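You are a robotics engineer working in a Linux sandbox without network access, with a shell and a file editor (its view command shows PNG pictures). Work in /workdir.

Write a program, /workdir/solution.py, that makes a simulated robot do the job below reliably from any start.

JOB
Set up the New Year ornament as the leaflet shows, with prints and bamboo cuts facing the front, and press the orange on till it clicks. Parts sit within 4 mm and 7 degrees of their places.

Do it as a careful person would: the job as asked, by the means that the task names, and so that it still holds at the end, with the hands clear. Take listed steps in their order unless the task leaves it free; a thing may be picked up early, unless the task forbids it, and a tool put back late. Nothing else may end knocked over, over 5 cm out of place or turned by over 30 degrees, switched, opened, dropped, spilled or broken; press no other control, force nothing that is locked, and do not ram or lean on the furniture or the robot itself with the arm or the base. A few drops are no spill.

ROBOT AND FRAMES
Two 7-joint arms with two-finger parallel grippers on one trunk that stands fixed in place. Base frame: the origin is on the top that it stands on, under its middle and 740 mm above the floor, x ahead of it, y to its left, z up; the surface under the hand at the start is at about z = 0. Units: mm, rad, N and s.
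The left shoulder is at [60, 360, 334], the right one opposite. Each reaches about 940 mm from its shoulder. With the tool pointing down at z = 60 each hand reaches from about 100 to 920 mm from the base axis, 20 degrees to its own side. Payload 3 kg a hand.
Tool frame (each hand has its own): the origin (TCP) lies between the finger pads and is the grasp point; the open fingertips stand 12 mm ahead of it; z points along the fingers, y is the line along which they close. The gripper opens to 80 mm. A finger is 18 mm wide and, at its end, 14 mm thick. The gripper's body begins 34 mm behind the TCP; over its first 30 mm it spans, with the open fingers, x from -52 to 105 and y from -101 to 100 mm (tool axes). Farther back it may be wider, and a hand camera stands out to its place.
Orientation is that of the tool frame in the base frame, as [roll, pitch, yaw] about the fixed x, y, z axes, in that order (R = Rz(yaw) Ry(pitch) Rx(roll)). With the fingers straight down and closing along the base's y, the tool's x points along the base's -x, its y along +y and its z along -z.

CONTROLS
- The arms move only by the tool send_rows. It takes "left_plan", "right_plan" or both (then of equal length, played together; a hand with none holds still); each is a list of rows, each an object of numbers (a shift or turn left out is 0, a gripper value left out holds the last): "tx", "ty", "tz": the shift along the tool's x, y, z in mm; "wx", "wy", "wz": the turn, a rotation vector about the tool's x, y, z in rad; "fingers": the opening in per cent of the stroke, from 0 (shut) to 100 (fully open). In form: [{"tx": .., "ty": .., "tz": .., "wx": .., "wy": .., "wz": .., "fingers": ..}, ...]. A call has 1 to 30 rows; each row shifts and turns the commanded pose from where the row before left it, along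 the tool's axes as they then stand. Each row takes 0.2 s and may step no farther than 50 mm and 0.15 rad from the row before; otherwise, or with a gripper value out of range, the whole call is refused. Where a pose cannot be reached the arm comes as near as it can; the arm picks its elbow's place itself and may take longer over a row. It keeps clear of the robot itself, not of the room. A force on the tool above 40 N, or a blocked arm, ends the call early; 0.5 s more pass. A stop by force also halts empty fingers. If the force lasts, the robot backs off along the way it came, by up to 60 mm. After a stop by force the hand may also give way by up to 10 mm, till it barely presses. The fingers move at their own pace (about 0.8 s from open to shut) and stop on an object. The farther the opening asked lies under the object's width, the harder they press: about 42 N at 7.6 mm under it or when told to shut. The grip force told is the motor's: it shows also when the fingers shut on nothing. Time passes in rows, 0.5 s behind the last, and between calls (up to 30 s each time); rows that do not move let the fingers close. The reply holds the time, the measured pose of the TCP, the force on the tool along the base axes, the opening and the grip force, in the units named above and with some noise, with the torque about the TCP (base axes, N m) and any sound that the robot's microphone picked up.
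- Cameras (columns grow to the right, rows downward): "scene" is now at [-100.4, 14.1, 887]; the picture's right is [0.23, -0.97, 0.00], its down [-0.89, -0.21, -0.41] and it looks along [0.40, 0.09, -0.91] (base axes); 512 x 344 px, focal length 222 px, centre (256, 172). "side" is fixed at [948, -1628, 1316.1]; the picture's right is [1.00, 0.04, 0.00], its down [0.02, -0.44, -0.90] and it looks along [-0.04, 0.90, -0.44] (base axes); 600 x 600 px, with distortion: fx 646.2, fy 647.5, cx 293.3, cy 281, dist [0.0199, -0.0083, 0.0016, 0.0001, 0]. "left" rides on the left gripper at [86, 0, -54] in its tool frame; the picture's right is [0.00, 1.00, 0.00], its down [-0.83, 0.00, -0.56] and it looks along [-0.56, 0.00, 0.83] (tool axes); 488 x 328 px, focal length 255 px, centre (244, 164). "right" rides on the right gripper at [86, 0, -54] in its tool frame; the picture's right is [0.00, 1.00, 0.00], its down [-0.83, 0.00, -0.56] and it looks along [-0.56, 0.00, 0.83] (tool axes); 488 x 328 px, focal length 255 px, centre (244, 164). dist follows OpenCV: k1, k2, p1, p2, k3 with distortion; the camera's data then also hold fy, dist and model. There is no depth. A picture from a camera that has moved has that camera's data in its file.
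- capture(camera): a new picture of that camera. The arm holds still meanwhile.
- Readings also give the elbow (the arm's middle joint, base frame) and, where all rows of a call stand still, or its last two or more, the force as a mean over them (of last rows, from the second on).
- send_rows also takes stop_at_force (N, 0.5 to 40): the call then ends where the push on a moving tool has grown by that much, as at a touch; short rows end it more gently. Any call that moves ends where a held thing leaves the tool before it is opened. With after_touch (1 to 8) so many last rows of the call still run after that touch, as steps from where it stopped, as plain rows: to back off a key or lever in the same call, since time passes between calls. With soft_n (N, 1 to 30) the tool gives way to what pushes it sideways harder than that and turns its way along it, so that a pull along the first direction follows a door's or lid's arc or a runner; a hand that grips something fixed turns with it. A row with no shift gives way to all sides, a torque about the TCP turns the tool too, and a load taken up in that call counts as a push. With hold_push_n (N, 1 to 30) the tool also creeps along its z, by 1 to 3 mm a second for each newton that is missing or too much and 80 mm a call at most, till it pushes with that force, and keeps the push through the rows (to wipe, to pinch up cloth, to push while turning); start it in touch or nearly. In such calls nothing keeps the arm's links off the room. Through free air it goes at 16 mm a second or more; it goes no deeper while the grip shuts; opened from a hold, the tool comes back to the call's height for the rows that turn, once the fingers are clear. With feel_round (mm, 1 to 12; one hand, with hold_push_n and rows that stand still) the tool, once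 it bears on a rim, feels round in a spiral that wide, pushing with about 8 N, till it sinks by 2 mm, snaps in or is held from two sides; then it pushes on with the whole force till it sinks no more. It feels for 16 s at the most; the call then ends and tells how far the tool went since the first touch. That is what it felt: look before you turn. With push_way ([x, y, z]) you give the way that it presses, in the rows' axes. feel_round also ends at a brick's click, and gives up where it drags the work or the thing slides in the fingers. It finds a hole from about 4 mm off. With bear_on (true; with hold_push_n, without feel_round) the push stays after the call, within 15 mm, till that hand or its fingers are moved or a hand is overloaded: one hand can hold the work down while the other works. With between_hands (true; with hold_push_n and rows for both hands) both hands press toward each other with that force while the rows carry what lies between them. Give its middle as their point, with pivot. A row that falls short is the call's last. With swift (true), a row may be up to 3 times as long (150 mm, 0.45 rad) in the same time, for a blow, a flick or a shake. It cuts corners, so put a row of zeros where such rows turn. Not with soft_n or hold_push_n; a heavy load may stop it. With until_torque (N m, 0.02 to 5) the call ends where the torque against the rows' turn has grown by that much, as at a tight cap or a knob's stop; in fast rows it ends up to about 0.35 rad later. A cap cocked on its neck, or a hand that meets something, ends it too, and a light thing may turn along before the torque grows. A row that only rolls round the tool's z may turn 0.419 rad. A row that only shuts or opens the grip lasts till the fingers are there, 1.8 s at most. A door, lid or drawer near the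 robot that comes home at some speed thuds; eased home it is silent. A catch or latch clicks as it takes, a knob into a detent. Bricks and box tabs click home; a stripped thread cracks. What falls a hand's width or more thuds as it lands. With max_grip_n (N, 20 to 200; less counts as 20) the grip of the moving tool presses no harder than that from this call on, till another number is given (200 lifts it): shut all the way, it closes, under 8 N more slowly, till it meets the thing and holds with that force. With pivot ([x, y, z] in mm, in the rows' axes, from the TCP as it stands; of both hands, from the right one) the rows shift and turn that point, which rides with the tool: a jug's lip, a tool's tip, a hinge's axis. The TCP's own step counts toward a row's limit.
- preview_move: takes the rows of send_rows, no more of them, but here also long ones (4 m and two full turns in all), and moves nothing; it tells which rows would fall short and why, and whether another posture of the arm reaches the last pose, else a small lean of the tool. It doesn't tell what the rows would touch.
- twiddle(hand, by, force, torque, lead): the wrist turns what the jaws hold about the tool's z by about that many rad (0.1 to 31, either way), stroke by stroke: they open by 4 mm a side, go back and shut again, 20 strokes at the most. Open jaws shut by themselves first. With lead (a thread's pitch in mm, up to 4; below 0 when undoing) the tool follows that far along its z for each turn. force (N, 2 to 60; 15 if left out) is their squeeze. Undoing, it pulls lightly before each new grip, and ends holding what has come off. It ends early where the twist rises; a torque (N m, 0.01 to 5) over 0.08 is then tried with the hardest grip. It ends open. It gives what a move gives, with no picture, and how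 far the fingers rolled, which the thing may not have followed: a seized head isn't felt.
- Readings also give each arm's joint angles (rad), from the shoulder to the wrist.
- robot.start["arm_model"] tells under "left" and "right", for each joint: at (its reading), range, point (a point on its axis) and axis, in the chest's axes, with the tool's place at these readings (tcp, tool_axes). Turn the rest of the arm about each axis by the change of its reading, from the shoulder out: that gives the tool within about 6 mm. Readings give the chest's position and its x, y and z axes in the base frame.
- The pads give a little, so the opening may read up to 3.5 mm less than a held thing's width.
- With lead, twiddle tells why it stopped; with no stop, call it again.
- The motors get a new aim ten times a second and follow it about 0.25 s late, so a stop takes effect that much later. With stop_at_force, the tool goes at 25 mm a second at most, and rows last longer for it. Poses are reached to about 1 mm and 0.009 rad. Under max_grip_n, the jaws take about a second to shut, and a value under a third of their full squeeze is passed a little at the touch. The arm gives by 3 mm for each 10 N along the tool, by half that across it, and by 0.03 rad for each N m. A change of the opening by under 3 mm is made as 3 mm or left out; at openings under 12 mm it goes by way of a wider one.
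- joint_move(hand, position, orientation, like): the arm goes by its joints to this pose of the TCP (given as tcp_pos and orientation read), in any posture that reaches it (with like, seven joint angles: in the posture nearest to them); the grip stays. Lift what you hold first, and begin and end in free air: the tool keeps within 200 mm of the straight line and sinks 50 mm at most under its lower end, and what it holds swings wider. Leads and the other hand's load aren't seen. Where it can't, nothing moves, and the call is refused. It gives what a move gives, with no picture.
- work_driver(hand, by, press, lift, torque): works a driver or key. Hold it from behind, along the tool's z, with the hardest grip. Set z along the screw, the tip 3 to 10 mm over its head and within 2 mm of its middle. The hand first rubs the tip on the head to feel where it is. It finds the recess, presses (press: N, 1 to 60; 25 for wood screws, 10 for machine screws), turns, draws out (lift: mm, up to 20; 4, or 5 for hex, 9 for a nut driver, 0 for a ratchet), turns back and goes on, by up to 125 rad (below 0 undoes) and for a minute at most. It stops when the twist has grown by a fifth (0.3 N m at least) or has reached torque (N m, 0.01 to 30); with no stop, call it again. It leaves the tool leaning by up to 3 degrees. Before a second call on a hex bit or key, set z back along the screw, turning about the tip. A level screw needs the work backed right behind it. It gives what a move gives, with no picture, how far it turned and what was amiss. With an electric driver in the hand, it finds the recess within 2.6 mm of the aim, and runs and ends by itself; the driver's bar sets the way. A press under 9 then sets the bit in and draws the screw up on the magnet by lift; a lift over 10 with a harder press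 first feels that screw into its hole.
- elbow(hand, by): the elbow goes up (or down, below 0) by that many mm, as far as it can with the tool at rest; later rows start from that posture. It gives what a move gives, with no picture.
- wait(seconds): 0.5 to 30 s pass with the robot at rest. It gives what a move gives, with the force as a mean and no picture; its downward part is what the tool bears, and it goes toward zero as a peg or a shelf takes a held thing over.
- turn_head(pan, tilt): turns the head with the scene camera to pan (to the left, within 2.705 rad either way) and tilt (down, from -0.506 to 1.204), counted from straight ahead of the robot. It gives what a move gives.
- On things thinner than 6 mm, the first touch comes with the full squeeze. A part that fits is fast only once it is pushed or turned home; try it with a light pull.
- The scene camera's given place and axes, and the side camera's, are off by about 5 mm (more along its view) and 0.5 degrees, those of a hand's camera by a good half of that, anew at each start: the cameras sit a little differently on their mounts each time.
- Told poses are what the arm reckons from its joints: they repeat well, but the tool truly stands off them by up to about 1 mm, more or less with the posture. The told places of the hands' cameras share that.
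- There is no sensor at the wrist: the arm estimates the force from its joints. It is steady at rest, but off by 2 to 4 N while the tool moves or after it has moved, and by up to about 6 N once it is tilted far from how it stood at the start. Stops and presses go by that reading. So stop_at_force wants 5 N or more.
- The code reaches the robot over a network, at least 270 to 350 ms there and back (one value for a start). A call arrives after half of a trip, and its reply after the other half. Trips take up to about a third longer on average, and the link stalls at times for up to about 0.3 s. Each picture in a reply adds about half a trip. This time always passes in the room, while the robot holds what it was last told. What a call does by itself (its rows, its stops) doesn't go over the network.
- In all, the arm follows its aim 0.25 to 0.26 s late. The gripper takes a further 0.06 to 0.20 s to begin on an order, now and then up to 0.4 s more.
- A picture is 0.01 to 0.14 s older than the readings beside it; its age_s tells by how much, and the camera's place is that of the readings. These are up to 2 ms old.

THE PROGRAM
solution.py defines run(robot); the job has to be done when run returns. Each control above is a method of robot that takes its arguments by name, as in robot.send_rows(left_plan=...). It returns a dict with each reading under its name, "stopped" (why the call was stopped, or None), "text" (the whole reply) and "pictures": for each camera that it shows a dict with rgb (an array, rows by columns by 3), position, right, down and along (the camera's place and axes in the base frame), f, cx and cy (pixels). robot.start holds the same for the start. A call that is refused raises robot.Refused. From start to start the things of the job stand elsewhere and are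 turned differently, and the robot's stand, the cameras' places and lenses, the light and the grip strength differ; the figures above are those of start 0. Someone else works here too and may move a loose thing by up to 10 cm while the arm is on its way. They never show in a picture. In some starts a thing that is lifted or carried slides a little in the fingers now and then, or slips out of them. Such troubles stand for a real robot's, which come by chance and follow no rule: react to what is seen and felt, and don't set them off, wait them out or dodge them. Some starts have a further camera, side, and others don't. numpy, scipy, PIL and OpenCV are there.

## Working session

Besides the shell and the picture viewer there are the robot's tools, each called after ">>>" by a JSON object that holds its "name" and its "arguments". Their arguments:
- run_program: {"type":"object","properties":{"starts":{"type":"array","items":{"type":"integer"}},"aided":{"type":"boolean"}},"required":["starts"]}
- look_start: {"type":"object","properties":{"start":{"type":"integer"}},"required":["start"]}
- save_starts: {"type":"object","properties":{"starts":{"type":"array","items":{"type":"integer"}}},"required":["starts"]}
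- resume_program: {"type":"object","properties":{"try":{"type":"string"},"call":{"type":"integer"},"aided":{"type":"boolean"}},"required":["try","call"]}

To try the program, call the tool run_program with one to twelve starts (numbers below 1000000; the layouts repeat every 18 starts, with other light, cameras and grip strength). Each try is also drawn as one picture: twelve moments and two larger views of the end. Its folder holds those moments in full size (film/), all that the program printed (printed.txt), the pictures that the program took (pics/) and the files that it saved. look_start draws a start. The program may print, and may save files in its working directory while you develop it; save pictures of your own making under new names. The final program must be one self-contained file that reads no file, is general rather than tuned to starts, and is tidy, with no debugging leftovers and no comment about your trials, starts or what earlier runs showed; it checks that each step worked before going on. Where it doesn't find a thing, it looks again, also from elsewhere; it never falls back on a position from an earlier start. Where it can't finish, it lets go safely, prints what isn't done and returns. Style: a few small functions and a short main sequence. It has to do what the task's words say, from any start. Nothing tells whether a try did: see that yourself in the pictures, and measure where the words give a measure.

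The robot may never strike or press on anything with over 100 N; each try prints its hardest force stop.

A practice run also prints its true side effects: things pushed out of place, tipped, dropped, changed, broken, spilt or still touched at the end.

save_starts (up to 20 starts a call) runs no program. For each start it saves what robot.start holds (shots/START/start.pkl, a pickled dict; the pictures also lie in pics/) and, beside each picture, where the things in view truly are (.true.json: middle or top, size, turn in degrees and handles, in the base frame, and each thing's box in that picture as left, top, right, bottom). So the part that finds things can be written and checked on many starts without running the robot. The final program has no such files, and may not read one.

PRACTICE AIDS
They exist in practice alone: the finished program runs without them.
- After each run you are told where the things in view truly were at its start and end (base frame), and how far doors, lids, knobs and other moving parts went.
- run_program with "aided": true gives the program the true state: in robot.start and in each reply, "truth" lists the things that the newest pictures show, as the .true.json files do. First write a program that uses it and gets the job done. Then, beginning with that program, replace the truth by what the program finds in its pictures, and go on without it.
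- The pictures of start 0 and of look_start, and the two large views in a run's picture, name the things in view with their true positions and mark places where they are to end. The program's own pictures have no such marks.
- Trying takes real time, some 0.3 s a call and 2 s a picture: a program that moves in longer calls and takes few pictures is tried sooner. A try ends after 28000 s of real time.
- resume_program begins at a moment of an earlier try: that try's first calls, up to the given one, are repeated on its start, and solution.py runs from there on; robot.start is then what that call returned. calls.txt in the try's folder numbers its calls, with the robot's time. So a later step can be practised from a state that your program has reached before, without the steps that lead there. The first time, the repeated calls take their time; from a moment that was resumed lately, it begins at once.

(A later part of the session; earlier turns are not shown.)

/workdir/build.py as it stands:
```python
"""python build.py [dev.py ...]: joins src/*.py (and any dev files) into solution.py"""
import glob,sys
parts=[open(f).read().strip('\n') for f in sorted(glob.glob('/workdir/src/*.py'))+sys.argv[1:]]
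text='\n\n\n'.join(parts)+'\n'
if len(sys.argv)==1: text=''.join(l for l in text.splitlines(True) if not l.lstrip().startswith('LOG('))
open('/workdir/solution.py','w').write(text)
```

```bash
cd /workdir && cat src/j_main.py; export OMP_NUM_THREADS=1 OPENBLAS_NUM_THREADS=1; (python t34.py 5 14 6 > o1.txt 2>&1 &) ; python t34.py 17 0 3 > o2.txt 2>&1; sleep 20; cat o1.txt o2.txt
```

```text
# ---------------------------------------------------------------- the job

def leaflet_steps(things):
    """The seats, in the order of the leaflet."""
    def the(kind, number=0):
        return [thing for thing in things if thing.kind is kind][number]
    board = the(BOARD)
    return [Seat(the(FOOT), board, flat(0, 0, 14), 7), Seat(the(SCREEN), board, flat(0, 70, 14), 18),
            Seat(the(TRAY), the(FOOT), flat(0, 0, 36.7), 7.5),
            Seat(the(LARGE), the(TRAY), flat(0, -5, 11), 11), Seat(the(FAN), the(TRAY), flat(0, 38, 11), 18),
            Seat(the(SMALL), the(LARGE), flat(0, 0, 25.7), 8),
            Seat(the(FRUIT), the(SMALL), flat(0, 0, 21.2), 8),
            Seat(the(TUB), board, flat(-100, 18, 14), 8), Seat(the(TUB, 1), board, flat(100, 18, 14), 8),
            Seat(the(BAMBOO), the(TUB), flat(0, 0, 5), 29), Seat(the(BAMBOO, 1), the(TUB, 1), flat(0, 0, 5), 29),
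            Seat(the(BARREL), board, flat(80, -50, 14), 8), Seat(the(PLAQUE), board, flat(-80, -52, 14), 12)]


def loose_parts(cell):
    """The parts that stand on the bare table."""
    return [thing for thing in cell.things if not thing.parent and thing.kind not in (BOARD, HOLDER, LEAFLET)]


def slot_seat(cell, thing):
    return Seat(thing, cell.holder, SLOTS[thing.kind], 20)


def lay_down(cell, arm):
    """Sets the held part on a free spot, as upright as the hand can. What cannot stand goes back in its slot."""
    thing, spots = arm.load, free_spots(cell)
    if thing.kind in SHEETS:
        return put(cell, arm, slot_seat(cell, thing))
    tilt, drop = grid(range(-120, 121, 5), (0, 9, 18)).T
    rests = flat(z=drop) @ thing.kind.resting(spin(thing.T[1, :3], tilt * DEG))
    for rest, poses in itertools.product(rests[np.argsort(abs(tilt) + drop * 20 / (20 + abs(tilt)))], spots):
        costs = [ways_to_place(cell, arm, T[None]).cost.min() + DICE.uniform(0, 2) for T in poses @ rest]
        if min(costs) < np.inf:
            return set_down(cell, arm, poses[np.argmin(costs)] @ rest)
    raise NoWay(f'there is no free spot for the {thing.name}')


def persist(cell, step, *arguments, tries=10):
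    """Does a step. After a mishap the hands rise, lost things are looked for, and it is tried in another way."""
    for attempt in range(tries):
        try:
            for arm in cell.arms:
                arm.whim = DICE.normal(0, min(attempt, 3) / 4, 7) * [0.3, 1, 0.3, 1, 1, 1, 1]
                if attempt:
                    cell.rise(arm)
            for thing in cell.things:
                if thing.lost:
                    find_again(cell, thing)
            return step(cell, *arguments)
        except Trouble as trouble:
            LOG('TROUBLE %s' % trouble, cell, None, None)
            if attempt == tries - 1:
                raise
            print(f'Trying again, as {trouble}.')


def move(cell, pick, seat):
    take(cell, pick)
    put(cell, pick.arm, seat)


def set_aside(cell, thing):
    """Picks a loose part up and stands it on a free spot. Where the hands have no room for it, a neighbour goes."""
    pick = Pick(cell, thing)
    if pick.cost == np.inf:
        return clear_around(cell, thing.world(), thing)
    take(cell, pick)
    lay_down(cell, pick.arm)


def restand(cell, thing, pick):
    """Stands a part where it can be taken in a way that also suits its seat."""
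    spot = stopover(cell, thing, pick.taking, pick.leaving)
    LOG('aside to %s' % spot[:2, 3], cell, thing, [])
    pick = Pick(cell, thing, spot)
    take(cell, pick)
    set_down(cell, pick.arm, spot)


def clear_around(cell, T, thing):
    """Sets aside the loose part that stands nearest to a pose, save this one."""
    near = [part for part in loose_parts(cell) if part is not thing and apart(part.T, T)[0] < 220]
    for part in sorted(near, key=lambda part: apart(part.T, T)[0] * DICE.uniform(0.8, 1.2)):
        if Pick(cell, part).cost < np.inf:
            return set_aside(cell, part)
    raise NoWay(f'no hand has room for the {thing.name}')


def choose(cell, seat):
    """The best pick for a seat. Of two parts that are alike, the handier becomes the seat's."""
    thing = seat.thing
    parts = [thing] if thing.parent else [part for part in loose_parts(cell) if part.kind is thing.kind]
    for part in parts:
        if part.kind in (BAMBOO, BARREL, PLAQUE) and not part.parent:
            study(cell, part)
    pick = min([Pick(cell, part, seat.goal()) for part in parts], key=lambda p: (p.cost, p.taking.cost.min()))
    thing.T, pick.thing.T, pick.thing = pick.thing.T, thing.T, thing
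    return pick


def set_up(cell, seat):
    """Brings a part to its seat. Where no one grasp will do well, it or a neighbour is first stood elsewhere."""
    thing = seat.thing
    if thing.parent is seat.base and seat.taken():
        return seat.accept()
    for arm in cell.arms:
        if arm.load is thing and seat.tries < 2:
            seat.tries += 1
            return put(cell, arm, seat)
        if arm.load:
            lay_down(cell, arm)
    seat.tries = 0
    for turn in range(1, 11):
        detour = np.inf if thing.kind in SLOTS else 14 * turn
        if down := [part for part in loose_parts(cell) if not part.standing() and part.kind not in SHEETS]:
            set_aside(cell, down[0])
        elif (pick := choose(cell, seat)).cost < pick.taking.cost.min() + pick.leaving.cost.min() + detour:
            return move(cell, pick, seat)
        elif pick.leaving.cost.min() == np.inf:
            clear_around(cell, seat.goal(), thing)
        elif pick.taking.cost.min() == np.inf or thing.parent is cell.holder:
            clear_around(cell, thing.world(), thing)
        elif thing.kind in SHEETS:
            move(cell, Pick(cell, thing, slot_seat(cell, thing).goal()), slot_seat(cell, thing))
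        else:
            restand(cell, thing, pick)
    raise NoWay(f'no hand has room for the {thing.name}')


def cramped(cell, T, needed):
    """Whether the hands would have too few ways to set some part, were the board at this pose."""
    trial = copy.copy(cell)
    trial.things = [Thing(thing.kind, T if thing is cell.board else thing.world()) for thing in cell.things]
    seats = leaflet_steps(trial.things)
    for seat in seats:
        seat.thing.attach(seat.base, seat.goal())
    for seat in reversed(seats):
        trial.things.remove(seat.thing)
        if np.isfinite(ways_to_leave(trial, seat.thing, seat.goal()).cost).sum() < needed:
            return True
    return False


def board_shifts(cell):
    """Poses to which the board can be slid, the nearest first, each with the loose parts that are in the way."""
    board, share, options = cell.board, np.linspace(0, 1, 8), []
    rim = balls(4, np.linspace(BOARD_CORNERS, np.roll(BOARD_CORNERS, 1, 0), 16).reshape(-1, 3))
    for distance, heading, turn in grid((25, 44, 80, 110, 140), range(0, 360, 30), (0, -12, 12, -25, 25)):
        way = flat(*np.outer(spin(Z, heading * DEG) @ X * distance, share)) @ board.T @ flat(yaw=share * turn * DEG)
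        swept = carried(way, rim)
        met = [thing for thing in cell.things if thing is not board and nears(swept, thing.blocks())]
        if set(met) <= set(loose_parts(cell)) and not nears(swept, cell.body) and on_table(cell.table, swept[-1]).all():
            options.append((distance + abs(turn) / 2 + 20 * len(met), way[-1], met))
    return [option[1:] for option in sorted(options, key=lambda option: option[0])]


def nears(swept, blocks):
    """Whether moving balls come too near to the blocks, and nearer than they were at first."""
    room = clearance(swept, blocks, -np.inf)
    return room.min() < min(8, room[0])


def slide_board(cell, pick, T):
    """Slides the empty board by its boss."""
    arm, board = pick.arm, cell.board
    seize(cell, pick, 60)
    board.lost = True
    cell.slide(arm, T @ inv(board.T) @ arm.aim, step=6, stop_at_force=25)
    LOG('shift from %s %.0f to %s %.0f force %s' % (board.T[:2, 3], yaw_of(board.T) / DEG, T[:2, 3], yaw_of(T) / DEG, arm.force), cell, None, None)
    board.T = T
    cell.grip(arm, pick.opening)
    cell.rise(arm)


def make_room(cell):
    """Where the board stands so that the hands could not fill it, slides it by as little as will do."""
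    if not cramped(cell, cell.board.T, 3):
        return
    for T, met in board_shifts(cell):
        if not cramped(cell, T, 5) and (pick := Pick(cell, cell.board, T)).cost < np.inf:
            if not met:
                return slide_board(cell, pick, T)
            set_aside(cell, met[0])
            return make_room(cell)


def withdraw(cell):
    """Empties the hands and parks them."""
    for arm in cell.arms:
        cell.rise(arm)
    for arm in cell.arms:
        if arm.load:
            lay_down(cell, arm)
    for arm in cell.arms:
        cell.make_way(arm)


def run(robot):
    cell, to_do = Cell(robot), None
    try:
        persist(cell, survey, tries=3)
        to_do = leaflet_steps(cell.things)
        persist(cell, make_room, tries=5)
        while to_do:
            persist(cell, set_up, to_do[0])
            to_do.pop(0)
    except Trouble as trouble:
        print(f'Not done, as {trouble}:', ', '.join(seat.thing.name for seat in to_do) if to_do else 'all parts')
    for thing in cell.things:
        thing.lost = False
    try:
        persist(cell, withdraw, tries=4)
    except Trouble as trouble:
        print(f'The hands are not parked, as {trouble}.')
layout 5
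   barrel aside to [400. 240.]
   393 moves, 52 s
layout 14
   barrel aside to [400. 120.]
   419 moves, 51 s
layout 6
Trying another view, as no clear way.
   371 moves, 43 s
layout 17
   363 moves, 43 s
layout 0
   None shift from [237. 103.] 134 to [249.5   81.35] 109 force [0. 0. 0.]
   bamboo aside to [440. 200.]
   387 moves, 96 s
layout 3
   None shift from [419.  36.] 2 to [397.35  48.5 ] 2 force [0. 0. 0.]
   344 moves, 41 s
```

```bash
cd /workdir && export OMP_NUM_THREADS=1 OPENBLAS_NUM_THREADS=1; (timeout 500 python t68.py 1 4 bamboo -v > o1.txt 2>&1 &) ; timeout 500 python t68.py 2 1 "barrel tub" > o2.txt 2>&1; sleep 5; tail -40 o1.txt; echo; tail -30 o2.txt
```

```text
    gripped right 19.5 of 19.5 pitch 50 cost 4 [ 337.   -188.     50.25] 4s
    set down at [360. 280.   0.] tilt 0 [360.03 280.   170.21] 4s
    gripped right 19.6 of 19.6 pitch 60 cost 19 [ 308.53 -187.6    11.09] 6s
    set down at [ 320. -160.    0.] tilt 0 [ 320.02 -160.04  170.19] 8s
    gripped right 19.5 of 19.5 pitch 50 cost 8 [360.02 280.01  50.25] 11s
    gripped left 20.3 of 20.3 pitch 60 cost 21 [ 327.75 -181.61   11.45] 1s
    set down at [ 200. -160.    0.] tilt 0 [ 200.01 -160.03  170.28] 2s
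    gripped right 20.3 of 20.3 pitch 50 cost 9 [ 398.   -237.     50.25] 6s
    gripped left 20.8 of 20.8 pitch 90 cost 31 [ 269.25 -154.65   11.77] 1s
    set down at [447.26 180.04   4.86] tilt 25 [439.98 199.99 171.4 ] 3s
    gripped left 20.8 of 20.8 pitch 60 cost 16 [439.98 199.99  11.51] 6s
    set down at [440. 200.   0.] tilt 0 [440.04 199.99 170.26] 8s
    gripped left 19.5 of 19.5 pitch 50 cost 8 [ 233.   -220.     50.25] 11s
    gripped right 20.9 of 20.9 pitch 60 cost 18 [208.25  -9.85  11.15] 2s
    set down at [400. 280.   0.] tilt 0 [399.98 280.01 170.28] 4s
    gripped left 19.6 of 19.6 pitch 40 cost 10 [ 282.   -237.     50.25] 7s
bamboo 91 None 0^-2,0^-2 ok 12s | 0^-2 ok 6s | 25^-2,0^-2 ok 12s | 0^-2 ok 8s

tub 180 0 100^-2,10^-2 ok 16s
tub 90 0 0^-2 ok 9s
barrel 180 None 85^7,5^-2 ok 18s
barrel 86 None 0^-2 ok 7s
```

```bash
cd /workdir && python build.py dev_log.py && rm -rf old/src_028 && cp -r src old/src_028 && ls runs | sed 's/.*start//' | sort -n | uniq | tr '\n' ' '; df -h /workdir | tail -1; cat lg.py; cat dev_log.py
```

```text
0 1 2 3 4 5 6 7 8 9 10 11 12 13 14 15 16 17 19 20 21 22 23 24 26 27 31 35 38 45 46 49 53 54 58 60 61 63 64 66 68 69 71 72 73 74 75 77 79 80 83 84 85 86 88 89 90 92 93 94 95 96 99 100 101 102 104 105 107 108 /dev/vda        252G  6.8G   75G   9% /
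"""lg.py run pattern [from to]: compact log lines"""
import sys,re
a,b=(int(sys.argv[3]),int(sys.argv[4])) if len(sys.argv)>3 else (0,9999); n=0
for l in open(f'runs/{sys.argv[1]}/log.txt'):
    m=re.match(r'\s*(\d+) c',l); n=int(m[1]) if m else n
    if a<=n<=b and re.search(sys.argv[2],l) and 'survey' not in l and 'guesses' not in l and not l.startswith('Trying'):
        print(re.sub(r'\s+',' ',re.sub(r' t\d+ | merit|miss\s*$',' ',l)).replace('[ ','[').replace(' ]',']')[:140])
import pickle,time,traceback
np.set_printoptions(precision=1,suppress=True,linewidth=200)
_NAMES={'lacquer board':'board','offering stand foot':'foot','offering tray':'tray','straw tub':'tub','bamboo bundle':'bamboo','sake barrel':'barrel','gold screen':'screen','red fan':'fan','greeting plaque':'plaque','toy orange':'orange','ornament holder':'holder'}
_S=dict(truth=[],n=0,t0=time.time(),log=open('log.txt','w'),shots=0)
def _p(*a): builtins.print(*a,file=_S['log'],flush=True)
import builtins
def print(*a,**k):
    builtins.print(*a,file=_S['log'],flush=True)
    if not str(a[0]).startswith('Trying'): builtins.print(*a)
def _truth_err(thing):
    T=thing.world(); c=apply(T,thing.shape.middle)
    u=[u for u in _S['truth'] if _NAMES.get(u['name'],u['name'])==thing.name]
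    if not u: return ''
    u=min(u,key=lambda u:norm(u['centre']-c)); p=thing.kind.period or 1e-3
    return 'err %s yaw %.0f tilt %.0f/%s'%(c-u['centre'],(yaw_of(T)/DEG-u['yaw']+p/2)%p-p/2,np.arccos(min(T[2,2],1))/DEG,u['tilt'])
def LOG(what,cell,t,shots,seat=None):
    if shots is None: return _p('       ',what,'c%d'%_S.get('calls',0) if 'TROUBLE' in what else '')
    _S['n']+=1; n=_S['n']; head='%3d c%d t%.0f'%(n,_S.get('calls',0),time.time()-_S['t0'])
    if t is None:
        for t in cell.things: _p(head,what,t.name,t.world()[:3,3],'%.0f'%(yaw_of(t.world())/DEG),_truth_err(t))
        return
    m=''
    if shots:
        m='merit %.2f '%seen(cell,shots,t)+' '.join('%s%.2f/%d'%(s.arm.side[0],*support([s],[t],cell.things)) for s in shots)
        state=dict(what=what,thing=cell.things.index(t),base=cell.things.index(seat.base) if seat else None,things=[(x.name,x.world()) for x in cell.things],truth=_S['truth'],
                   shots=[dict(side=s.arm.side,jpg=cv2.imencode('.png',s.raw)[1],f=s.f,centre=s.centre,stance=s.stance.T,tool=s.tool,mount=s.arm.mount.T,gain=s.arm.gain,balls=s.balls,table=s.table,width=s.width,load=s.arm.load is t) for s in shots])
        pickle.dump(state,open('s%03d.pkl'%n,'wb'))
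    arm=[a for a in cell.arms if a.load is t]
    _p(head,t.name,what,m,'miss',seat.miss() if seat else '',_truth_err(t) if shots else '','slip %s'%(twist(t.T@inv(_S.get('held',t.T)))*[1,1,1,57,57,57]) if arm and shots else '')
    if arm and 'held' not in _S: _S['held']=t.T
    if 'gripped' in what: _S.pop('held',0)
_run,_init,_call=run,Shot.__init__,Cell.call
def _keep(self,arm,picture,*a):
    _init(self,arm,picture,*a); self.raw=picture['rgb']; self.tool=arm.tool; self.width=arm.width
Shot.__init__=_keep
def _logged(self,control,**k):
    h=len(self.heard)
    try: r=_call(self,control,**k)
    except NoWay as e:
        if control=='joint_move':
            arm=self.arms[k['hand']=='right']
            _p('    REFUSED',arm.side,'from',np.round(arm.q,2).tolist(),'to',np.round(k['like'],2).tolist(),'other',np.round(self.other(arm).q,2).tolist(),'room',self.room(arm,np.array(k['like'])),'load',arm.load and arm.load.name,str(e)[-60:])
        raise
    finally: _S['calls']=_S.get('calls',0)+1
    if r: _p('    stopped:',control,r[:20],r[26:34],r[41:90])
    if self.heard[h:]: _p('    heard:',self.heard[h:])
    return r
Cell.call=_logged
def run(robot):
    cap=robot.capture
    def capture(**k):
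        r=cap(**k); _S['calls']=_S.get('calls',0)+1
        for t in r.get('truth') or []:
            same=[u for u in _S['truth'] if u['name']==t['name']]
            if len(same)>=(2 if t['name'] in('straw tub','bamboo bundle') else 1) or any(norm(np.subtract(u['centre'],t['centre']))<15 for u in same):
                seen_now=[x['centre'] for x in r['truth'] if x is not t]
                same=[u for u in same if u['centre'] not in seen_now] or same
                _S['truth'].remove(min(same,key=lambda u:norm(np.subtract(u['centre'],t['centre']))))
            _S['truth']=_S['truth']+[t]
        return r
    robot.capture=capture
    try: _run(robot)
    except Exception:
        _p(traceback.format_exc()); print(traceback.format_exc()[-400:])
```

>>> {"name": "run_program", "arguments": {"starts": [111,112,113,114,115,116,117,118,119,120,121,122]}}

```text
start 111: the program ran to its end; ended at 1330 s after 721 calls; force stops 0; side effects: none; picture: runs/028_start111/film.png
truly, at the start (base frame, mm): lacquer board middle [419.0, 36.0, 16.0], turned 2.0 degrees; offering stand foot middle [341.0, 309.0, 22.0], turned 145.0 degrees; offering tray middle [328.0, 468.0, 15.0], turned -136.0 degrees; large mochi middle [307.0, 188.0, 17.0], turned 45.0 degrees; small mochi middle [110.0, 137.0, 15.0], turned 126.0 degrees; straw tub middle [237.0, -293.0, 17.0], turned 50.0 degrees; bamboo bundle middle [310.0, -104.0, 50.0], turned -63.0 degrees; straw tub middle [187.0, 113.0, 17.0], turned -147.0 degrees; bamboo bundle middle [282.0, -237.0, 50.0], turned -143.0 degrees; sake barrel middle [352.0, -226.0, 18.0], turned 109.0 degrees; gold screen middle [533.0, -197.0, 71.0], turned -73.0 degrees; red fan middle [461.0, -167.0, 61.0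], turned -73.0 degrees; greeting plaque middle [493.0, -272.0, 41.0], turned -73.0 degrees; toy orange middle [438.0, 493.0, 12.0], turned -165.0 degrees; leaflet middle [701.0, 180.0, 133.0], turned -97.0 degrees; ornament holder middle [504.0, -206.0, 14.0], turned -73.0 degrees
truly, at the end (base frame, mm): lacquer board middle [397.0, 49.0, 16.0], turned 2.0 degrees; offering stand foot middle [397.0, 49.0, 36.0], turned 92.0 degrees; offering tray middle [397.0, 50.0, 65.0], turned 2.0 degrees; large mochi middle [397.0, 46.0, 79.0], turned 149.0 degrees; small mochi middle [397.0, 46.0, 102.0], turned 53.0 degrees; straw tub middle [497.0, 71.0, 31.0], turned 3.0 degrees; bamboo bundle middle [498.0, 71.0, 69.0], turned 1.0 degrees; straw tub middle [296.0, 64.0, 31.0], turned 88.0 degrees; bamboo bundle middle [296.0, 64.0, 69.0], turned 3.0 degrees; sake barrel middle [479.0, 3.0, 32.0], turned 2.0 degrees; gold screen middle [394.0, 119.0, 77.0], turned 2.0 degrees; red fan middle [395.0, 88.0, 115.0], turned 2.0 degrees; greeting plaque middle [320.0, -5.0, 47.0], turned 2.0 degrees; toy orange middle [397.0, 46.0, 121.0], turned 105.0 degrees

start 112: the program ran to its end; ended at 1405 s after 745 calls; force stops 0; side effects: none; picture: runs/028_start112/film.png
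truly, at the start (base frame, mm): lacquer board middle [353.0, 9.0, 16.0], turned -87.0 degrees; offering stand foot middle [506.0, 79.0, 22.0], turned -170.0 degrees; offering tray middle [195.0, 221.0, 15.0], turned 91.0 degrees; large mochi middle [372.0, 398.0, 17.0], turned 150.0 degrees; small mochi middle [192.0, 66.0, 15.0], turned -141.0 degrees; straw tub middle [164.0, -22.0, 17.0], turned -158.0 degrees; bamboo bundle middle [330.0, -241.0, 50.0], turned -43.0 degrees; straw tub middle [233.0, -364.0, 17.0], turned 155.0 degrees; bamboo bundle middle [446.0, -254.0, 50.0], turned -94.0 degrees; sake barrel middle [392.0, -361.0, 18.0], turned -64.0 degrees; gold screen middle [579.0, -315.0, 71.0], turned -78.0 degrees; red fan middle [510.0, -279.0, 61.0], turned -78.0 degrees; greeting plaque middle [533.0, -387.0, 41.0], turned -78.0 degrees; toy orange middle [445.0, 335.0, 12.0], turned -91.0 degrees; leaflet middle [671.0, 174.0, 133.0], turned -87.0 degrees; ornament holder middle [550.0, -322.0, 14.0], turned -78.0 degrees
truly, at the end (base frame, mm): lacquer board middle [353.0, 9.0, 16.0], turned -87.0 degrees; offering stand foot middle [353.0, 9.0, 36.0], turned -87.0 degrees; offering tray middle [353.0, 9.0, 65.0], turned -86.0 degrees; large mochi middle [347.0, 9.0, 79.0], turned 114.0 degrees; small mochi middle [347.0, 10.0, 102.0], turned -7.0 degrees; straw tub middle [366.0, 109.0, 31.0], turned -98.0 degrees; bamboo bundle middle [377.0, -89.0, 69.0], turned -87.0 degrees; straw tub middle [377.0, -89.0, 31.0], turned -5.0 degrees; bamboo bundle middle [366.0, 109.0, 69.0], turned -88.0 degrees; sake barrel middle [307.0, -73.0, 32.0], turned -86.0 degrees; gold screen middle [423.0, 13.0, 77.0], turned -87.0 degrees; red fan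 middle [390.0, 12.0, 115.0], turned -86.0 degrees; greeting plaque middle [297.0, 86.0, 47.0], turned -87.0 degrees; toy orange middle [347.0, 10.0, 121.0], turned 93.0 degrees

start 113: the program ran to its end; ended at 1395 s after 764 calls; force stops 0; side effects: none; picture: runs/028_start113/film.png
truly, at the start (base frame, mm): lacquer board middle [324.0, -8.0, 16.0], turned -176.0 degrees; offering stand foot middle [169.0, 168.0, 22.0], turned 64.0 degrees; offering tray middle [470.0, 459.0, 15.0], turned -174.0 degrees; large mochi middle [260.0, 241.0, 17.0], turned -11.0 degrees; small mochi middle [329.0, 474.0, 15.0], turned 23.0 degrees; straw tub middle [255.0, -370.0, 17.0], turned 30.0 degrees; bamboo bundle middle [299.0, -151.0, 50.0], turned -63.0 degrees; straw tub middle [258.0, -210.0, 17.0], turned 136.0 degrees; bamboo bundle middle [312.0, -245.0, 50.0], turned -164.0 degrees; sake barrel middle [75.0, -72.0, 18.0], turned -105.0 degrees; gold screen middle [479.0, -311.0, 71.0], turned -101.0 degrees; red fan middle [429.0, -251.0, 61.0], turned -101.0 degrees; greeting plaque middle [409.0, -359.0, 41.0], turned -101.0 degrees; toy orange middle [360.0, 172.0, 12.0], turned -106.0 degrees; leaflet middle [627.0, 110.0, 133.0], turned -93.0 degrees; ornament holder middle [450.0, -306.0, 14.0], turned -101.0 degrees
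truly, at the end (base frame, mm): lacquer board middle [324.0, -8.0, 16.0], turned -176.0 degrees; offering stand foot middle [325.0, -8.0, 36.0], turned 93.0 degrees; offering tray middle [325.0, -8.0, 65.0], turned -177.0 degrees; large mochi middle [325.0, -3.0, 79.0], turned -74.0 degrees; small mochi middle [325.0, -3.0, 102.0], turned -156.0 degrees; straw tub middle [425.0, -19.0, 31.0], turned 19.0 degrees; bamboo bundle middle [226.0, -33.0, 69.0], turned -175.0 degrees; straw tub middle [226.0, -33.0, 31.0], turned 112.0 degrees; bamboo bundle middle [426.0, -18.0, 69.0], turned -175.0 degrees; sake barrel middle [241.0, 36.0, 32.0], turned -176.0 degrees; gold screen middle [330.0, -78.0, 77.0], turned -176.0 degrees; red fan middle [326.0, -46.0, 115.0], turned -176.0 degrees; greeting plaque middle [401.0, 49.0, 47.0], turned -176.0 degrees; toy orange middle [325.0, -3.0, 121.0], turned -117.0 degrees

start 114: the program ran to its end; ended at 1508 s after 782 calls; force stops 0; side effects: none; picture: runs/028_start114/film.png
truly, at the start (base frame, mm): lacquer board middle [377.0, 174.0, 16.0], turned -86.0 degrees; offering stand foot middle [506.0, 522.0, 22.0], turned -122.0 degrees; offering tray middle [331.0, 576.0, 15.0], turned 15.0 degrees; large mochi middle [532.0, 59.0, 17.0], turned -12.0 degrees; small mochi middle [441.0, 656.0, 15.0], turned -106.0 degrees; straw tub middle [150.0, 169.0, 17.0], turned 74.0 degrees; bamboo bundle middle [279.0, -7.0, 50.0], turned -77.0 degrees; straw tub middle [214.0, 248.0, 17.0], turned 172.0 degrees; bamboo bundle middle [274.0, -56.0, 50.0], turned -151.0 degrees; sake barrel middle [539.0, -136.0, 18.0], turned 100.0 degrees; gold screen middle [469.0, -139.0, 71.0], turned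 -92.0 degrees; red fan middle [411.0, -86.0, 61.0], turned -92.0 degrees; greeting plaque middle [406.0, -196.0, 41.0], turned -92.0 degrees; toy orange middle [517.0, 339.0, 12.0], turned 47.0 degrees; leaflet middle [711.0, 379.0, 133.0], turned -92.0 degrees; ornament holder middle [439.0, -138.0, 14.0], turned -92.0 degrees
truly, at the end (base frame, mm): lacquer board middle [377.0, 174.0, 16.0], turned -86.0 degrees; offering stand foot middle [377.0, 175.0, 36.0], turned -176.0 degrees; offering tray middle [378.0, 175.0, 65.0], turned -86.0 degrees; large mochi middle [373.0, 175.0, 79.0], turned 21.0 degrees; small mochi middle [374.0, 175.0, 102.0], turned -8.0 degrees; straw tub middle [402.0, 75.0, 31.0], turned -41.0 degrees; bamboo bundle middle [389.0, 276.0, 69.0], turned -88.0 degrees; straw tub middle [389.0, 276.0, 31.0], turned 17.0 degrees; bamboo bundle middle [402.0, 74.0, 69.0], turned -87.0 degrees; sake barrel middle [332.0, 91.0, 32.0], turned -83.0 degrees; gold screen middle [447.0, 178.0, 77.0], turned -86.0 degrees; red fan middle [416.0, 178.0, 115.0], turned -86.0 degrees; greeting plaque middle [405.0, -197.0, 41.0], turned -92.0 degrees; toy orange middle [374.0, 175.0, 121.0], turned -22.0 degrees
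Not done, as no hand has room for the plaque: plaque

start 115: the program ran to its end; ended at 1584 s after 755 calls; force stops 0; side effects: none; picture: runs/028_start115/film.png
truly, at the start (base frame, mm): lacquer board middle [166.0, 121.0, 16.0], turned -85.0 degrees; offering stand foot middle [466.0, 154.0, 22.0], turned -58.0 degrees; offering tray middle [214.0, 490.0, 15.0], turned 96.0 degrees; large mochi middle [446.0, 266.0, 17.0], turned -87.0 degrees; small mochi middle [335.0, 302.0, 15.0], turned 165.0 degrees; straw tub middle [62.0, -177.0, 17.0], turned 149.0 degrees; bamboo bundle middle [231.0, -65.0, 50.0], turned -49.0 degrees; straw tub middle [151.0, -222.0, 17.0], turned 111.0 degrees; bamboo bundle middle [251.0, -254.0, 50.0], turned -151.0 degrees; sake barrel middle [316.0, -51.0, 18.0], turned -114.0 degrees; gold screen middle [456.0, -226.0, 71.0], turned -73.0 degrees; red fan middle [384.0, -196.0, 61.0], turned -73.0 degrees; greeting plaque middle [417.0, -301.0, 41.0], turned -73.0 degrees; toy orange middle [293.0, 385.0, 12.0], turned -166.0 degrees; leaflet middle [653.0, 215.0, 133.0], turned -94.0 degrees; ornament holder middle [428.0, -235.0, 14.0], turned -73.0 degrees
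truly, at the end (base frame, mm): lacquer board middle [235.0, 82.0, 16.0], turned -96.0 degrees; offering stand foot middle [236.0, 83.0, 36.0], turned -7.0 degrees; offering tray middle [236.0, 83.0, 65.0], turned -96.0 degrees; large mochi middle [231.0, 84.0, 79.0], turned -163.0 degrees; small mochi middle [232.0, 84.0, 102.0], turned -39.0 degrees; straw tub middle [265.0, 180.0, 31.0], turned 147.0 degrees; bamboo bundle middle [599.0, -161.0, 50.0], turned -180.0 degrees; straw tub middle [157.0, -291.0, 17.0], turned -92.0 degrees; bamboo bundle middle [399.0, 320.0, 50.0], turned 119.0 degrees; sake barrel middle [400.0, -1.0, 18.0], turned -120.0 degrees; gold screen middle [305.0, 75.0, 77.0], turned -96.0 degrees; red fan middle [274.0, 79.0, 115.0], turned -96.0 degrees; greeting plaque middle [417.0, -301.0, 41.0], turned -73.0 degrees; toy orange middle [232.0, 84.0, 121.0], turned 99.0 degrees
Not done, as no hand has room for the tub: tub, bamboo, bamboo, barrel, plaque

start 116: the program ran to its end; ended at 1555 s after 811 calls; force stops 0; side effects: none; picture: runs/028_start116/film.png
truly, at the start (base frame, mm): lacquer board middle [306.0, 51.0, 16.0], turned -175.0 degrees; offering stand foot middle [247.0, 282.0, 22.0], turned -77.0 degrees; offering tray middle [233.0, 450.0, 15.0], turned 72.0 degrees; large mochi middle [419.0, 381.0, 17.0], turned -88.0 degrees; small mochi middle [406.0, 240.0, 15.0], turned 172.0 degrees; straw tub middle [322.0, 195.0, 17.0], turned -66.0 degrees; bamboo bundle middle [286.0, -131.0, 50.0], turned -37.0 degrees; straw tub middle [192.0, -111.0, 17.0], turned -106.0 degrees; bamboo bundle middle [337.0, -188.0, 50.0], turned -141.0 degrees; sake barrel middle [323.0, -356.0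, 18.0], turned 28.0 degrees; gold screen middle [545.0, -225.0, 71.0], turned -113.0 degrees; red fan middle [510.0, -155.0, 61.0], turned -113.0 degrees; greeting plaque middle [467.0, -257.0, 41.0], turned -113.0 degrees; toy orange middle [445.0, 482.0, 12.0], turned -157.0 degrees; leaflet middle [687.0, 192.0, 133.0], turned -96.0 degrees; ornament holder middle [518.0, -213.0, 14.0], turned -113.0 degrees
truly, at the end (base frame, mm): lacquer board middle [306.0, 51.0, 16.0], turned -175.0 degrees; offering stand foot middle [307.0, 51.0, 36.0], turned 4.0 degrees; offering tray middle [307.0, 51.0, 65.0], turned -176.0 degrees; large mochi middle [307.0, 55.0, 79.0], turned 96.0 degrees; small mochi middle [307.0, 55.0, 102.0], turned -66.0 degrees; straw tub middle [407.0, 42.0, 31.0], turned 158.0 degrees; bamboo bundle middle [208.0, 25.0, 69.0], turned -175.0 degrees; straw tub middle [208.0, 24.0, 31.0], turned 17.0 degrees; bamboo bundle middle [406.0, 41.0, 69.0], turned -176.0 degrees; sake barrel middle [223.0, 94.0, 32.0], turned -175.0 degrees; gold screen middle [313.0, -19.0, 77.0], turned -175.0 degrees; red fan middle [310.0, 12.0, 115.0], turned -176.0 degrees; greeting plaque middle [381.0, 109.0, 47.0], turned -175.0 degrees; toy orange middle [307.0, 55.0, 121.0], turned -125.0 degrees

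start 117: the program ran to its end; ended at 1415 s after 740 calls; force stops 0; side effects: none; picture: runs/028_start117/film.png
truly, at the start (base frame, mm): lacquer board middle [372.0, 83.0, 16.0], turned -95.0 degrees; offering stand foot middle [409.0, 307.0, 22.0], turned 36.0 degrees; offering tray middle [294.0, 426.0, 15.0], turned -108.0 degrees; large mochi middle [177.0, 218.0, 17.0], turned 171.0 degrees; small mochi middle [520.0, 81.0, 15.0], turned -13.0 degrees; straw tub middle [543.0, -4.0, 17.0], turned 116.0 degrees; bamboo bundle middle [405.0, -104.0, 50.0], turned -94.0 degrees; straw tub middle [157.0, 40.0, 17.0], turned 147.0 degrees; bamboo bundle middle [398.0, -237.0, 50.0], turned -141.0 degrees; sake barrel middle [353.0, -120.0, 18.0], turned -119.0 degrees; gold screen middle [585.0, -219.0, 71.0], turned -79.0 degrees; red fan middle [517.0, -181.0, 61.0], turned -79.0 degrees; greeting plaque middle [538.0, -290.0, 41.0], turned -79.0 degrees; toy orange middle [538.0, 243.0, 12.0], turned 75.0 degrees; leaflet middle [688.0, 298.0, 133.0], turned -90.0 degrees; ornament holder middle [556.0, -225.0, 14.0], turned -79.0 degrees
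truly, at the end (base frame, mm): lacquer board middle [372.0, 83.0, 16.0], turned -95.0 degrees; offering stand foot middle [372.0, 83.0, 36.0], turned 84.0 degrees; offering tray middle [372.0, 83.0, 65.0], turned -96.0 degrees; large mochi middle [368.0, 85.0, 79.0], turned 85.0 degrees; small mochi middle [368.0, 85.0, 102.0], turned 180.0 degrees; straw tub middle [399.0, 181.0, 31.0], turned -169.0 degrees; bamboo bundle middle [379.0, -19.0, 69.0], turned -96.0 degrees; bamboo bundle middle [399.0, 180.0, 69.0], turned -95.0 degrees; sake barrel middle [315.0, 7.0, 32.0], turned -96.0 degrees; gold screen middle [442.0, 76.0, 77.0], turned -96.0 degrees; red fan middle [410.0, 80.0, 115.0], turned -96.0 degrees; greeting plaque middle [328.0, 167.0, 47.0], turned -96.0 degrees; toy orange middle [368.0, 85.0, 121.0], turned 63.0 degrees

start 118: the program ran to its end; ended at 1349 s after 714 calls; force stops 0; side effects: none; picture: runs/028_start118/film.png
truly, at the start (base frame, mm): lacquer board middle [358.0, 69.0, 16.0], turned -19.0 degrees; offering stand foot middle [353.0, 278.0, 22.0], turned 171.0 degrees; offering tray middle [191.0, 521.0, 15.0], turned 166.0 degrees; large mochi middle [256.0, 257.0, 17.0], turned 129.0 degrees; small mochi middle [514.0, 284.0, 15.0], turned 34.0 degrees; straw tub middle [115.0, -174.0, 17.0], turned -88.0 degrees; bamboo bundle middle [329.0, -115.0, 50.0], turned -100.0 degrees; straw tub middle [201.0, -214.0, 17.0], turned 130.0 degrees; bamboo bundle middle [308.0, -180.0, 50.0], turned -163.0 degrees; sake barrel middle [575.0, -216.0, 18.0], turned 107.0 degrees; gold screen middle [482.0, -252.0, 71.0], turned -86.0 degrees; red fan middle [419.0, -206.0, 61.0], turned -86.0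 degrees; greeting plaque middle [426.0, -316.0, 41.0], turned -86.0 degrees; toy orange middle [442.0, 400.0, 12.0], turned -79.0 degrees; ornament holder middle [452.0, -254.0, 14.0], turned -86.0 degrees; leaflet middle [683.0, 308.0, 133.0], turned -90.0 degrees
truly, at the end (base frame, mm): lacquer board middle [358.0, 69.0, 16.0], turned -19.0 degrees; offering stand foot middle [358.0, 69.0, 36.0], turned 161.0 degrees; offering tray middle [358.0, 69.0, 65.0], turned -19.0 degrees; large mochi middle [356.0, 64.0, 79.0], turned 140.0 degrees; small mochi middle [356.0, 65.0, 102.0], turned 116.0 degrees; straw tub middle [458.0, 52.0, 31.0], turned -158.0 degrees; bamboo bundle middle [269.0, 118.0, 69.0], turned -19.0 degrees; straw tub middle [269.0, 118.0, 31.0], turned -57.0 degrees; bamboo bundle middle [459.0, 51.0, 69.0], turned -20.0 degrees; sake barrel middle [416.0, -5.0, 32.0], turned -18.0 degrees; gold screen middle [380.0, 135.0, 77.0], turned -19.0 degrees; red fan middle [371.0, 105.0, 115.0], turned -19.0 degrees; greeting plaque middle [265.0, 46.0, 47.0], turned -19.0 degrees; toy orange middle [356.0, 65.0, 121.0], turned 174.0 degrees

start 119: the program ran to its end; ended at 1459 s after 821 calls; force stops 0; side effects: none; picture: runs/028_start119/film.png
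truly, at the start (base frame, mm): lacquer board middle [240.0, 138.0, 16.0], turned -171.0 degrees; offering stand foot middle [291.0, 340.0, 22.0], turned -172.0 degrees; offering tray middle [187.0, 552.0, 15.0], turned 25.0 degrees; large mochi middle [497.0, 379.0, 17.0], turned -125.0 degrees; small mochi middle [433.0, 203.0, 15.0], turned -1.0 degrees; straw tub middle [550.0, 90.0, 17.0], turned 2.0 degrees; bamboo bundle middle [286.0, -45.0, 50.0], turned -66.0 degrees; straw tub middle [133.0, -99.0, 17.0], turned 148.0 degrees; bamboo bundle middle [296.0, -136.0, 50.0], turned -94.0 degrees; sake barrel middle [194.0, -217.0, 18.0], turned -161.0 degrees; gold screen middle [467.0, -165.0, 71.0], turned -90.0 degrees; red fan middle [407.0, -115.0, 61.0], turned -90.0 degrees; greeting plaque middle [408.0, -225.0, 41.0], turned -90.0 degrees; toy orange middle [411.0, 439.0, 12.0], turned -159.0 degrees; leaflet middle [683.0, 274.0, 133.0], turned -91.0 degrees; ornament holder middle [437.0, -165.0, 14.0], turned -90.0 degrees
truly, at the end (base frame, mm): lacquer board middle [266.0, 138.0, 16.0], turned -146.0 degrees; offering stand foot middle [265.0, 137.0, 36.0], turned -56.0 degrees; offering tray middle [266.0, 137.0, 65.0], turned -146.0 degrees; large mochi middle [263.0, 141.0, 79.0], turned 91.0 degrees; small mochi middle [263.0, 141.0, 102.0], turned 103.0 degrees; straw tub middle [358.0, 179.0, 31.0], turned -133.0 degrees; bamboo bundle middle [194.0, 67.0, 69.0], turned -145.0 degrees; straw tub middle [194.0, 67.0, 31.0], turned 34.0 degrees; bamboo bundle middle [358.0, 179.0, 69.0], turned -146.0 degrees; sake barrel middle [171.0, 134.0, 32.0], turned -145.0 degrees; gold screen middle [306.0, 80.0, 77.0], turned -146.0 degrees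; red fan middle [287.0, 105.0, 115.0], turned -146.0 degrees; greeting plaque middle [303.0, 226.0, 47.0], turned -146.0 degrees; toy orange middle [263.0, 141.0, 121.0], turned 44.0 degrees

start 120: the program ran to its end; ended at 1539 s after 824 calls; force stops 0; side effects: none; picture: runs/028_start120/film.png
truly, at the start (base frame, mm): lacquer board middle [255.0, -71.0, 16.0], turned -6.0 degrees; offering stand foot middle [312.0, 96.0, 22.0], turned -29.0 degrees; offering tray middle [471.0, 392.0, 15.0], turned -35.0 degrees; large mochi middle [219.0, 293.0, 17.0], turned -119.0 degrees; small mochi middle [214.0, 101.0, 15.0], turned -134.0 degrees; straw tub middle [548.0, -237.0, 17.0], turned 55.0 degrees; bamboo bundle middle [379.0, -247.0, 50.0], turned -99.0 degrees; straw tub middle [159.0, -235.0, 17.0], turned -160.0 degrees; bamboo bundle middle [311.0, -265.0, 50.0], turned -137.0 degrees; sake barrel middle [562.0, -299.0, 18.0], turned -38.0 degrees; gold screen middle [490.0, -320.0, 71.0], turned -90.0 degrees; red fan middle [430.0, -270.0, 61.0], turned -90.0 degrees; greeting plaque middle [430.0, -380.0, 41.0], turned -90.0 degrees; toy orange middle [399.0, 228.0, 12.0], turned 144.0 degrees; leaflet middle [586.0, 79.0, 133.0], turned -102.0 degrees; ornament holder middle [460.0, -320.0, 14.0], turned -90.0 degrees
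truly, at the end (base frame, mm): lacquer board middle [292.0, -49.0, 16.0], turned -18.0 degrees; offering stand foot middle [292.0, -49.0, 36.0], turned -18.0 degrees; offering tray middle [291.0, -49.0, 65.0], turned -18.0 degrees; large mochi middle [290.0, -53.0, 79.0], turned 172.0 degrees; small mochi middle [290.0, -52.0, 102.0], turned 57.0 degrees; straw tub middle [202.0, -2.0, 31.0], turned 11.0 degrees; bamboo bundle middle [202.0, -2.0, 69.0], turned -18.0 degrees; straw tub middle [393.0, -62.0, 31.0], turned 73.0 degrees; bamboo bundle middle [393.0, -62.0, 69.0], turned -18.0 degrees; sake barrel middle [354.0, -121.0, 32.0], turned -18.0 degrees; gold screen middle [314.0, 17.0, 77.0], turned -18.0 degrees; red fan middle [303.0, -12.0, 115.0], turned -18.0 degrees; greeting plaque middle [201.0, -75.0, 47.0], turned -17.0 degrees; toy orange middle [290.0, -52.0, 121.0], turned 132.0 degrees

start 121: the program ran to its end; ended at 1281 s after 710 calls; force stops 0; side effects: none; picture: runs/028_start121/film.png
truly, at the start (base frame, mm): lacquer board middle [349.0, 155.0, 16.0], turned -88.0 degrees; offering stand foot middle [480.0, 382.0, 22.0], turned -123.0 degrees; offering tray middle [346.0, 543.0, 15.0], turned -61.0 degrees; large mochi middle [528.0, 262.0, 17.0], turned -5.0 degrees; small mochi middle [486.0, 90.0, 15.0], turned -59.0 degrees; straw tub middle [182.0, 177.0, 17.0], turned -46.0 degrees; bamboo bundle middle [254.0, -122.0, 50.0], turned -95.0 degrees; straw tub middle [198.0, 88.0, 17.0], turned -59.0 degrees; bamboo bundle middle [300.0, -117.0, 50.0], turned -160.0 degrees; sake barrel middle [599.0, -148.0, 18.0], turned 61.0 degrees; gold screen middle [472.0, -176.0, 71.0], turned -92.0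 degrees; red fan middle [415.0, -124.0, 61.0], turned -92.0 degrees; greeting plaque middle [410.0, -234.0, 41.0], turned -92.0 degrees; toy orange middle [379.0, 437.0, 12.0], turned 154.0 degrees; leaflet middle [696.0, 306.0, 133.0], turned -92.0 degrees; ornament holder middle [443.0, -175.0, 14.0], turned -92.0 degrees
truly, at the end (base frame, mm): lacquer board middle [349.0, 155.0, 16.0], turned -88.0 degrees; offering stand foot middle [348.0, 155.0, 36.0], turned 2.0 degrees; offering tray middle [349.0, 156.0, 65.0], turned -88.0 degrees; large mochi middle [344.0, 156.0, 79.0], turned -13.0 degrees; small mochi middle [344.0, 157.0, 102.0], turned -166.0 degrees; straw tub middle [369.0, 55.0, 31.0], turned -119.0 degrees; bamboo bundle middle [369.0, 54.0, 69.0], turned -88.0 degrees; straw tub middle [364.0, 255.0, 31.0], turned -6.0 degrees; bamboo bundle middle [363.0, 255.0, 69.0], turned -89.0 degrees; sake barrel middle [301.0, 73.0, 32.0], turned -88.0 degrees; gold screen middle [418.0, 158.0, 77.0], turned -88.0 degrees; red fan middle [387.0, 157.0, 115.0], turned -88.0 degrees; greeting plaque middle [294.0, 233.0, 47.0], turned -88.0 degrees; toy orange middle [344.0, 157.0, 121.0], turned 64.0 degrees

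start 122: the program ran to its end; ended at 1616 s after 880 calls; force stops 0; side effects: none; picture: runs/028_start122/film.png
truly, at the start (base frame, mm): lacquer board middle [357.0, -121.0, 16.0], turned 8.0 degrees; offering stand foot middle [200.0, 58.0, 22.0], turned 104.0 degrees; offering tray middle [418.0, 266.0, 15.0], turned -113.0 degrees; large mochi middle [511.0, 97.0, 17.0], turned -157.0 degrees; small mochi middle [249.0, 212.0, 15.0], turned 32.0 degrees; straw tub middle [203.0, -354.0, 17.0], turned 108.0 degrees; bamboo bundle middle [300.0, -344.0, 50.0], turned -29.0 degrees; straw tub middle [260.0, -544.0, 17.0], turned -3.0 degrees; bamboo bundle middle [275.0, -409.0, 50.0], turned -140.0 degrees; sake barrel middle [182.0, -544.0, 18.0], turned 143.0 degrees; gold screen middle [488.0, -381.0, 71.0], turned -98.0 degrees; red fan middle [436.0, -323.0, 61.0], turned -98.0 degrees; greeting plaque middle [420.0, -432.0, 41.0], turned -98.0 degrees; toy orange middle [307.0, 67.0, 12.0], turned -58.0 degrees; ornament holder middle [458.0, -377.0, 14.0], turned -98.0 degrees; leaflet middle [702.0, 88.0, 133.0], turned -89.0 degrees
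truly, at the end (base frame, mm): lacquer board middle [357.0, -121.0, 16.0], turned 8.0 degrees; offering stand foot middle [357.0, -121.0, 36.0], turned 8.0 degrees; offering tray middle [358.0, -121.0, 65.0], turned 8.0 degrees; large mochi middle [359.0, -126.0, 79.0], turned 114.0 degrees; small mochi middle [358.0, -125.0, 102.0], turned 157.0 degrees; straw tub middle [453.0, -91.0, 31.0], turned 72.0 degrees; bamboo bundle middle [453.0, -91.0, 69.0], turned 8.0 degrees; straw tub middle [255.0, -118.0, 31.0], turned -98.0 degrees; bamboo bundle middle [256.0, -117.0, 69.0], turned 7.0 degrees; sake barrel middle [443.0, -160.0, 32.0], turned 8.0 degrees; gold screen middle [348.0, -52.0, 77.0], turned 8.0 degrees; red fan middle [353.0, -80.0, 115.0], turned 8.0 degrees; greeting plaque middle [285.0, -183.0, 47.0], turned 8.0 degrees; toy orange middle [358.0, -125.0, 121.0], turned -66.0 degrees
```

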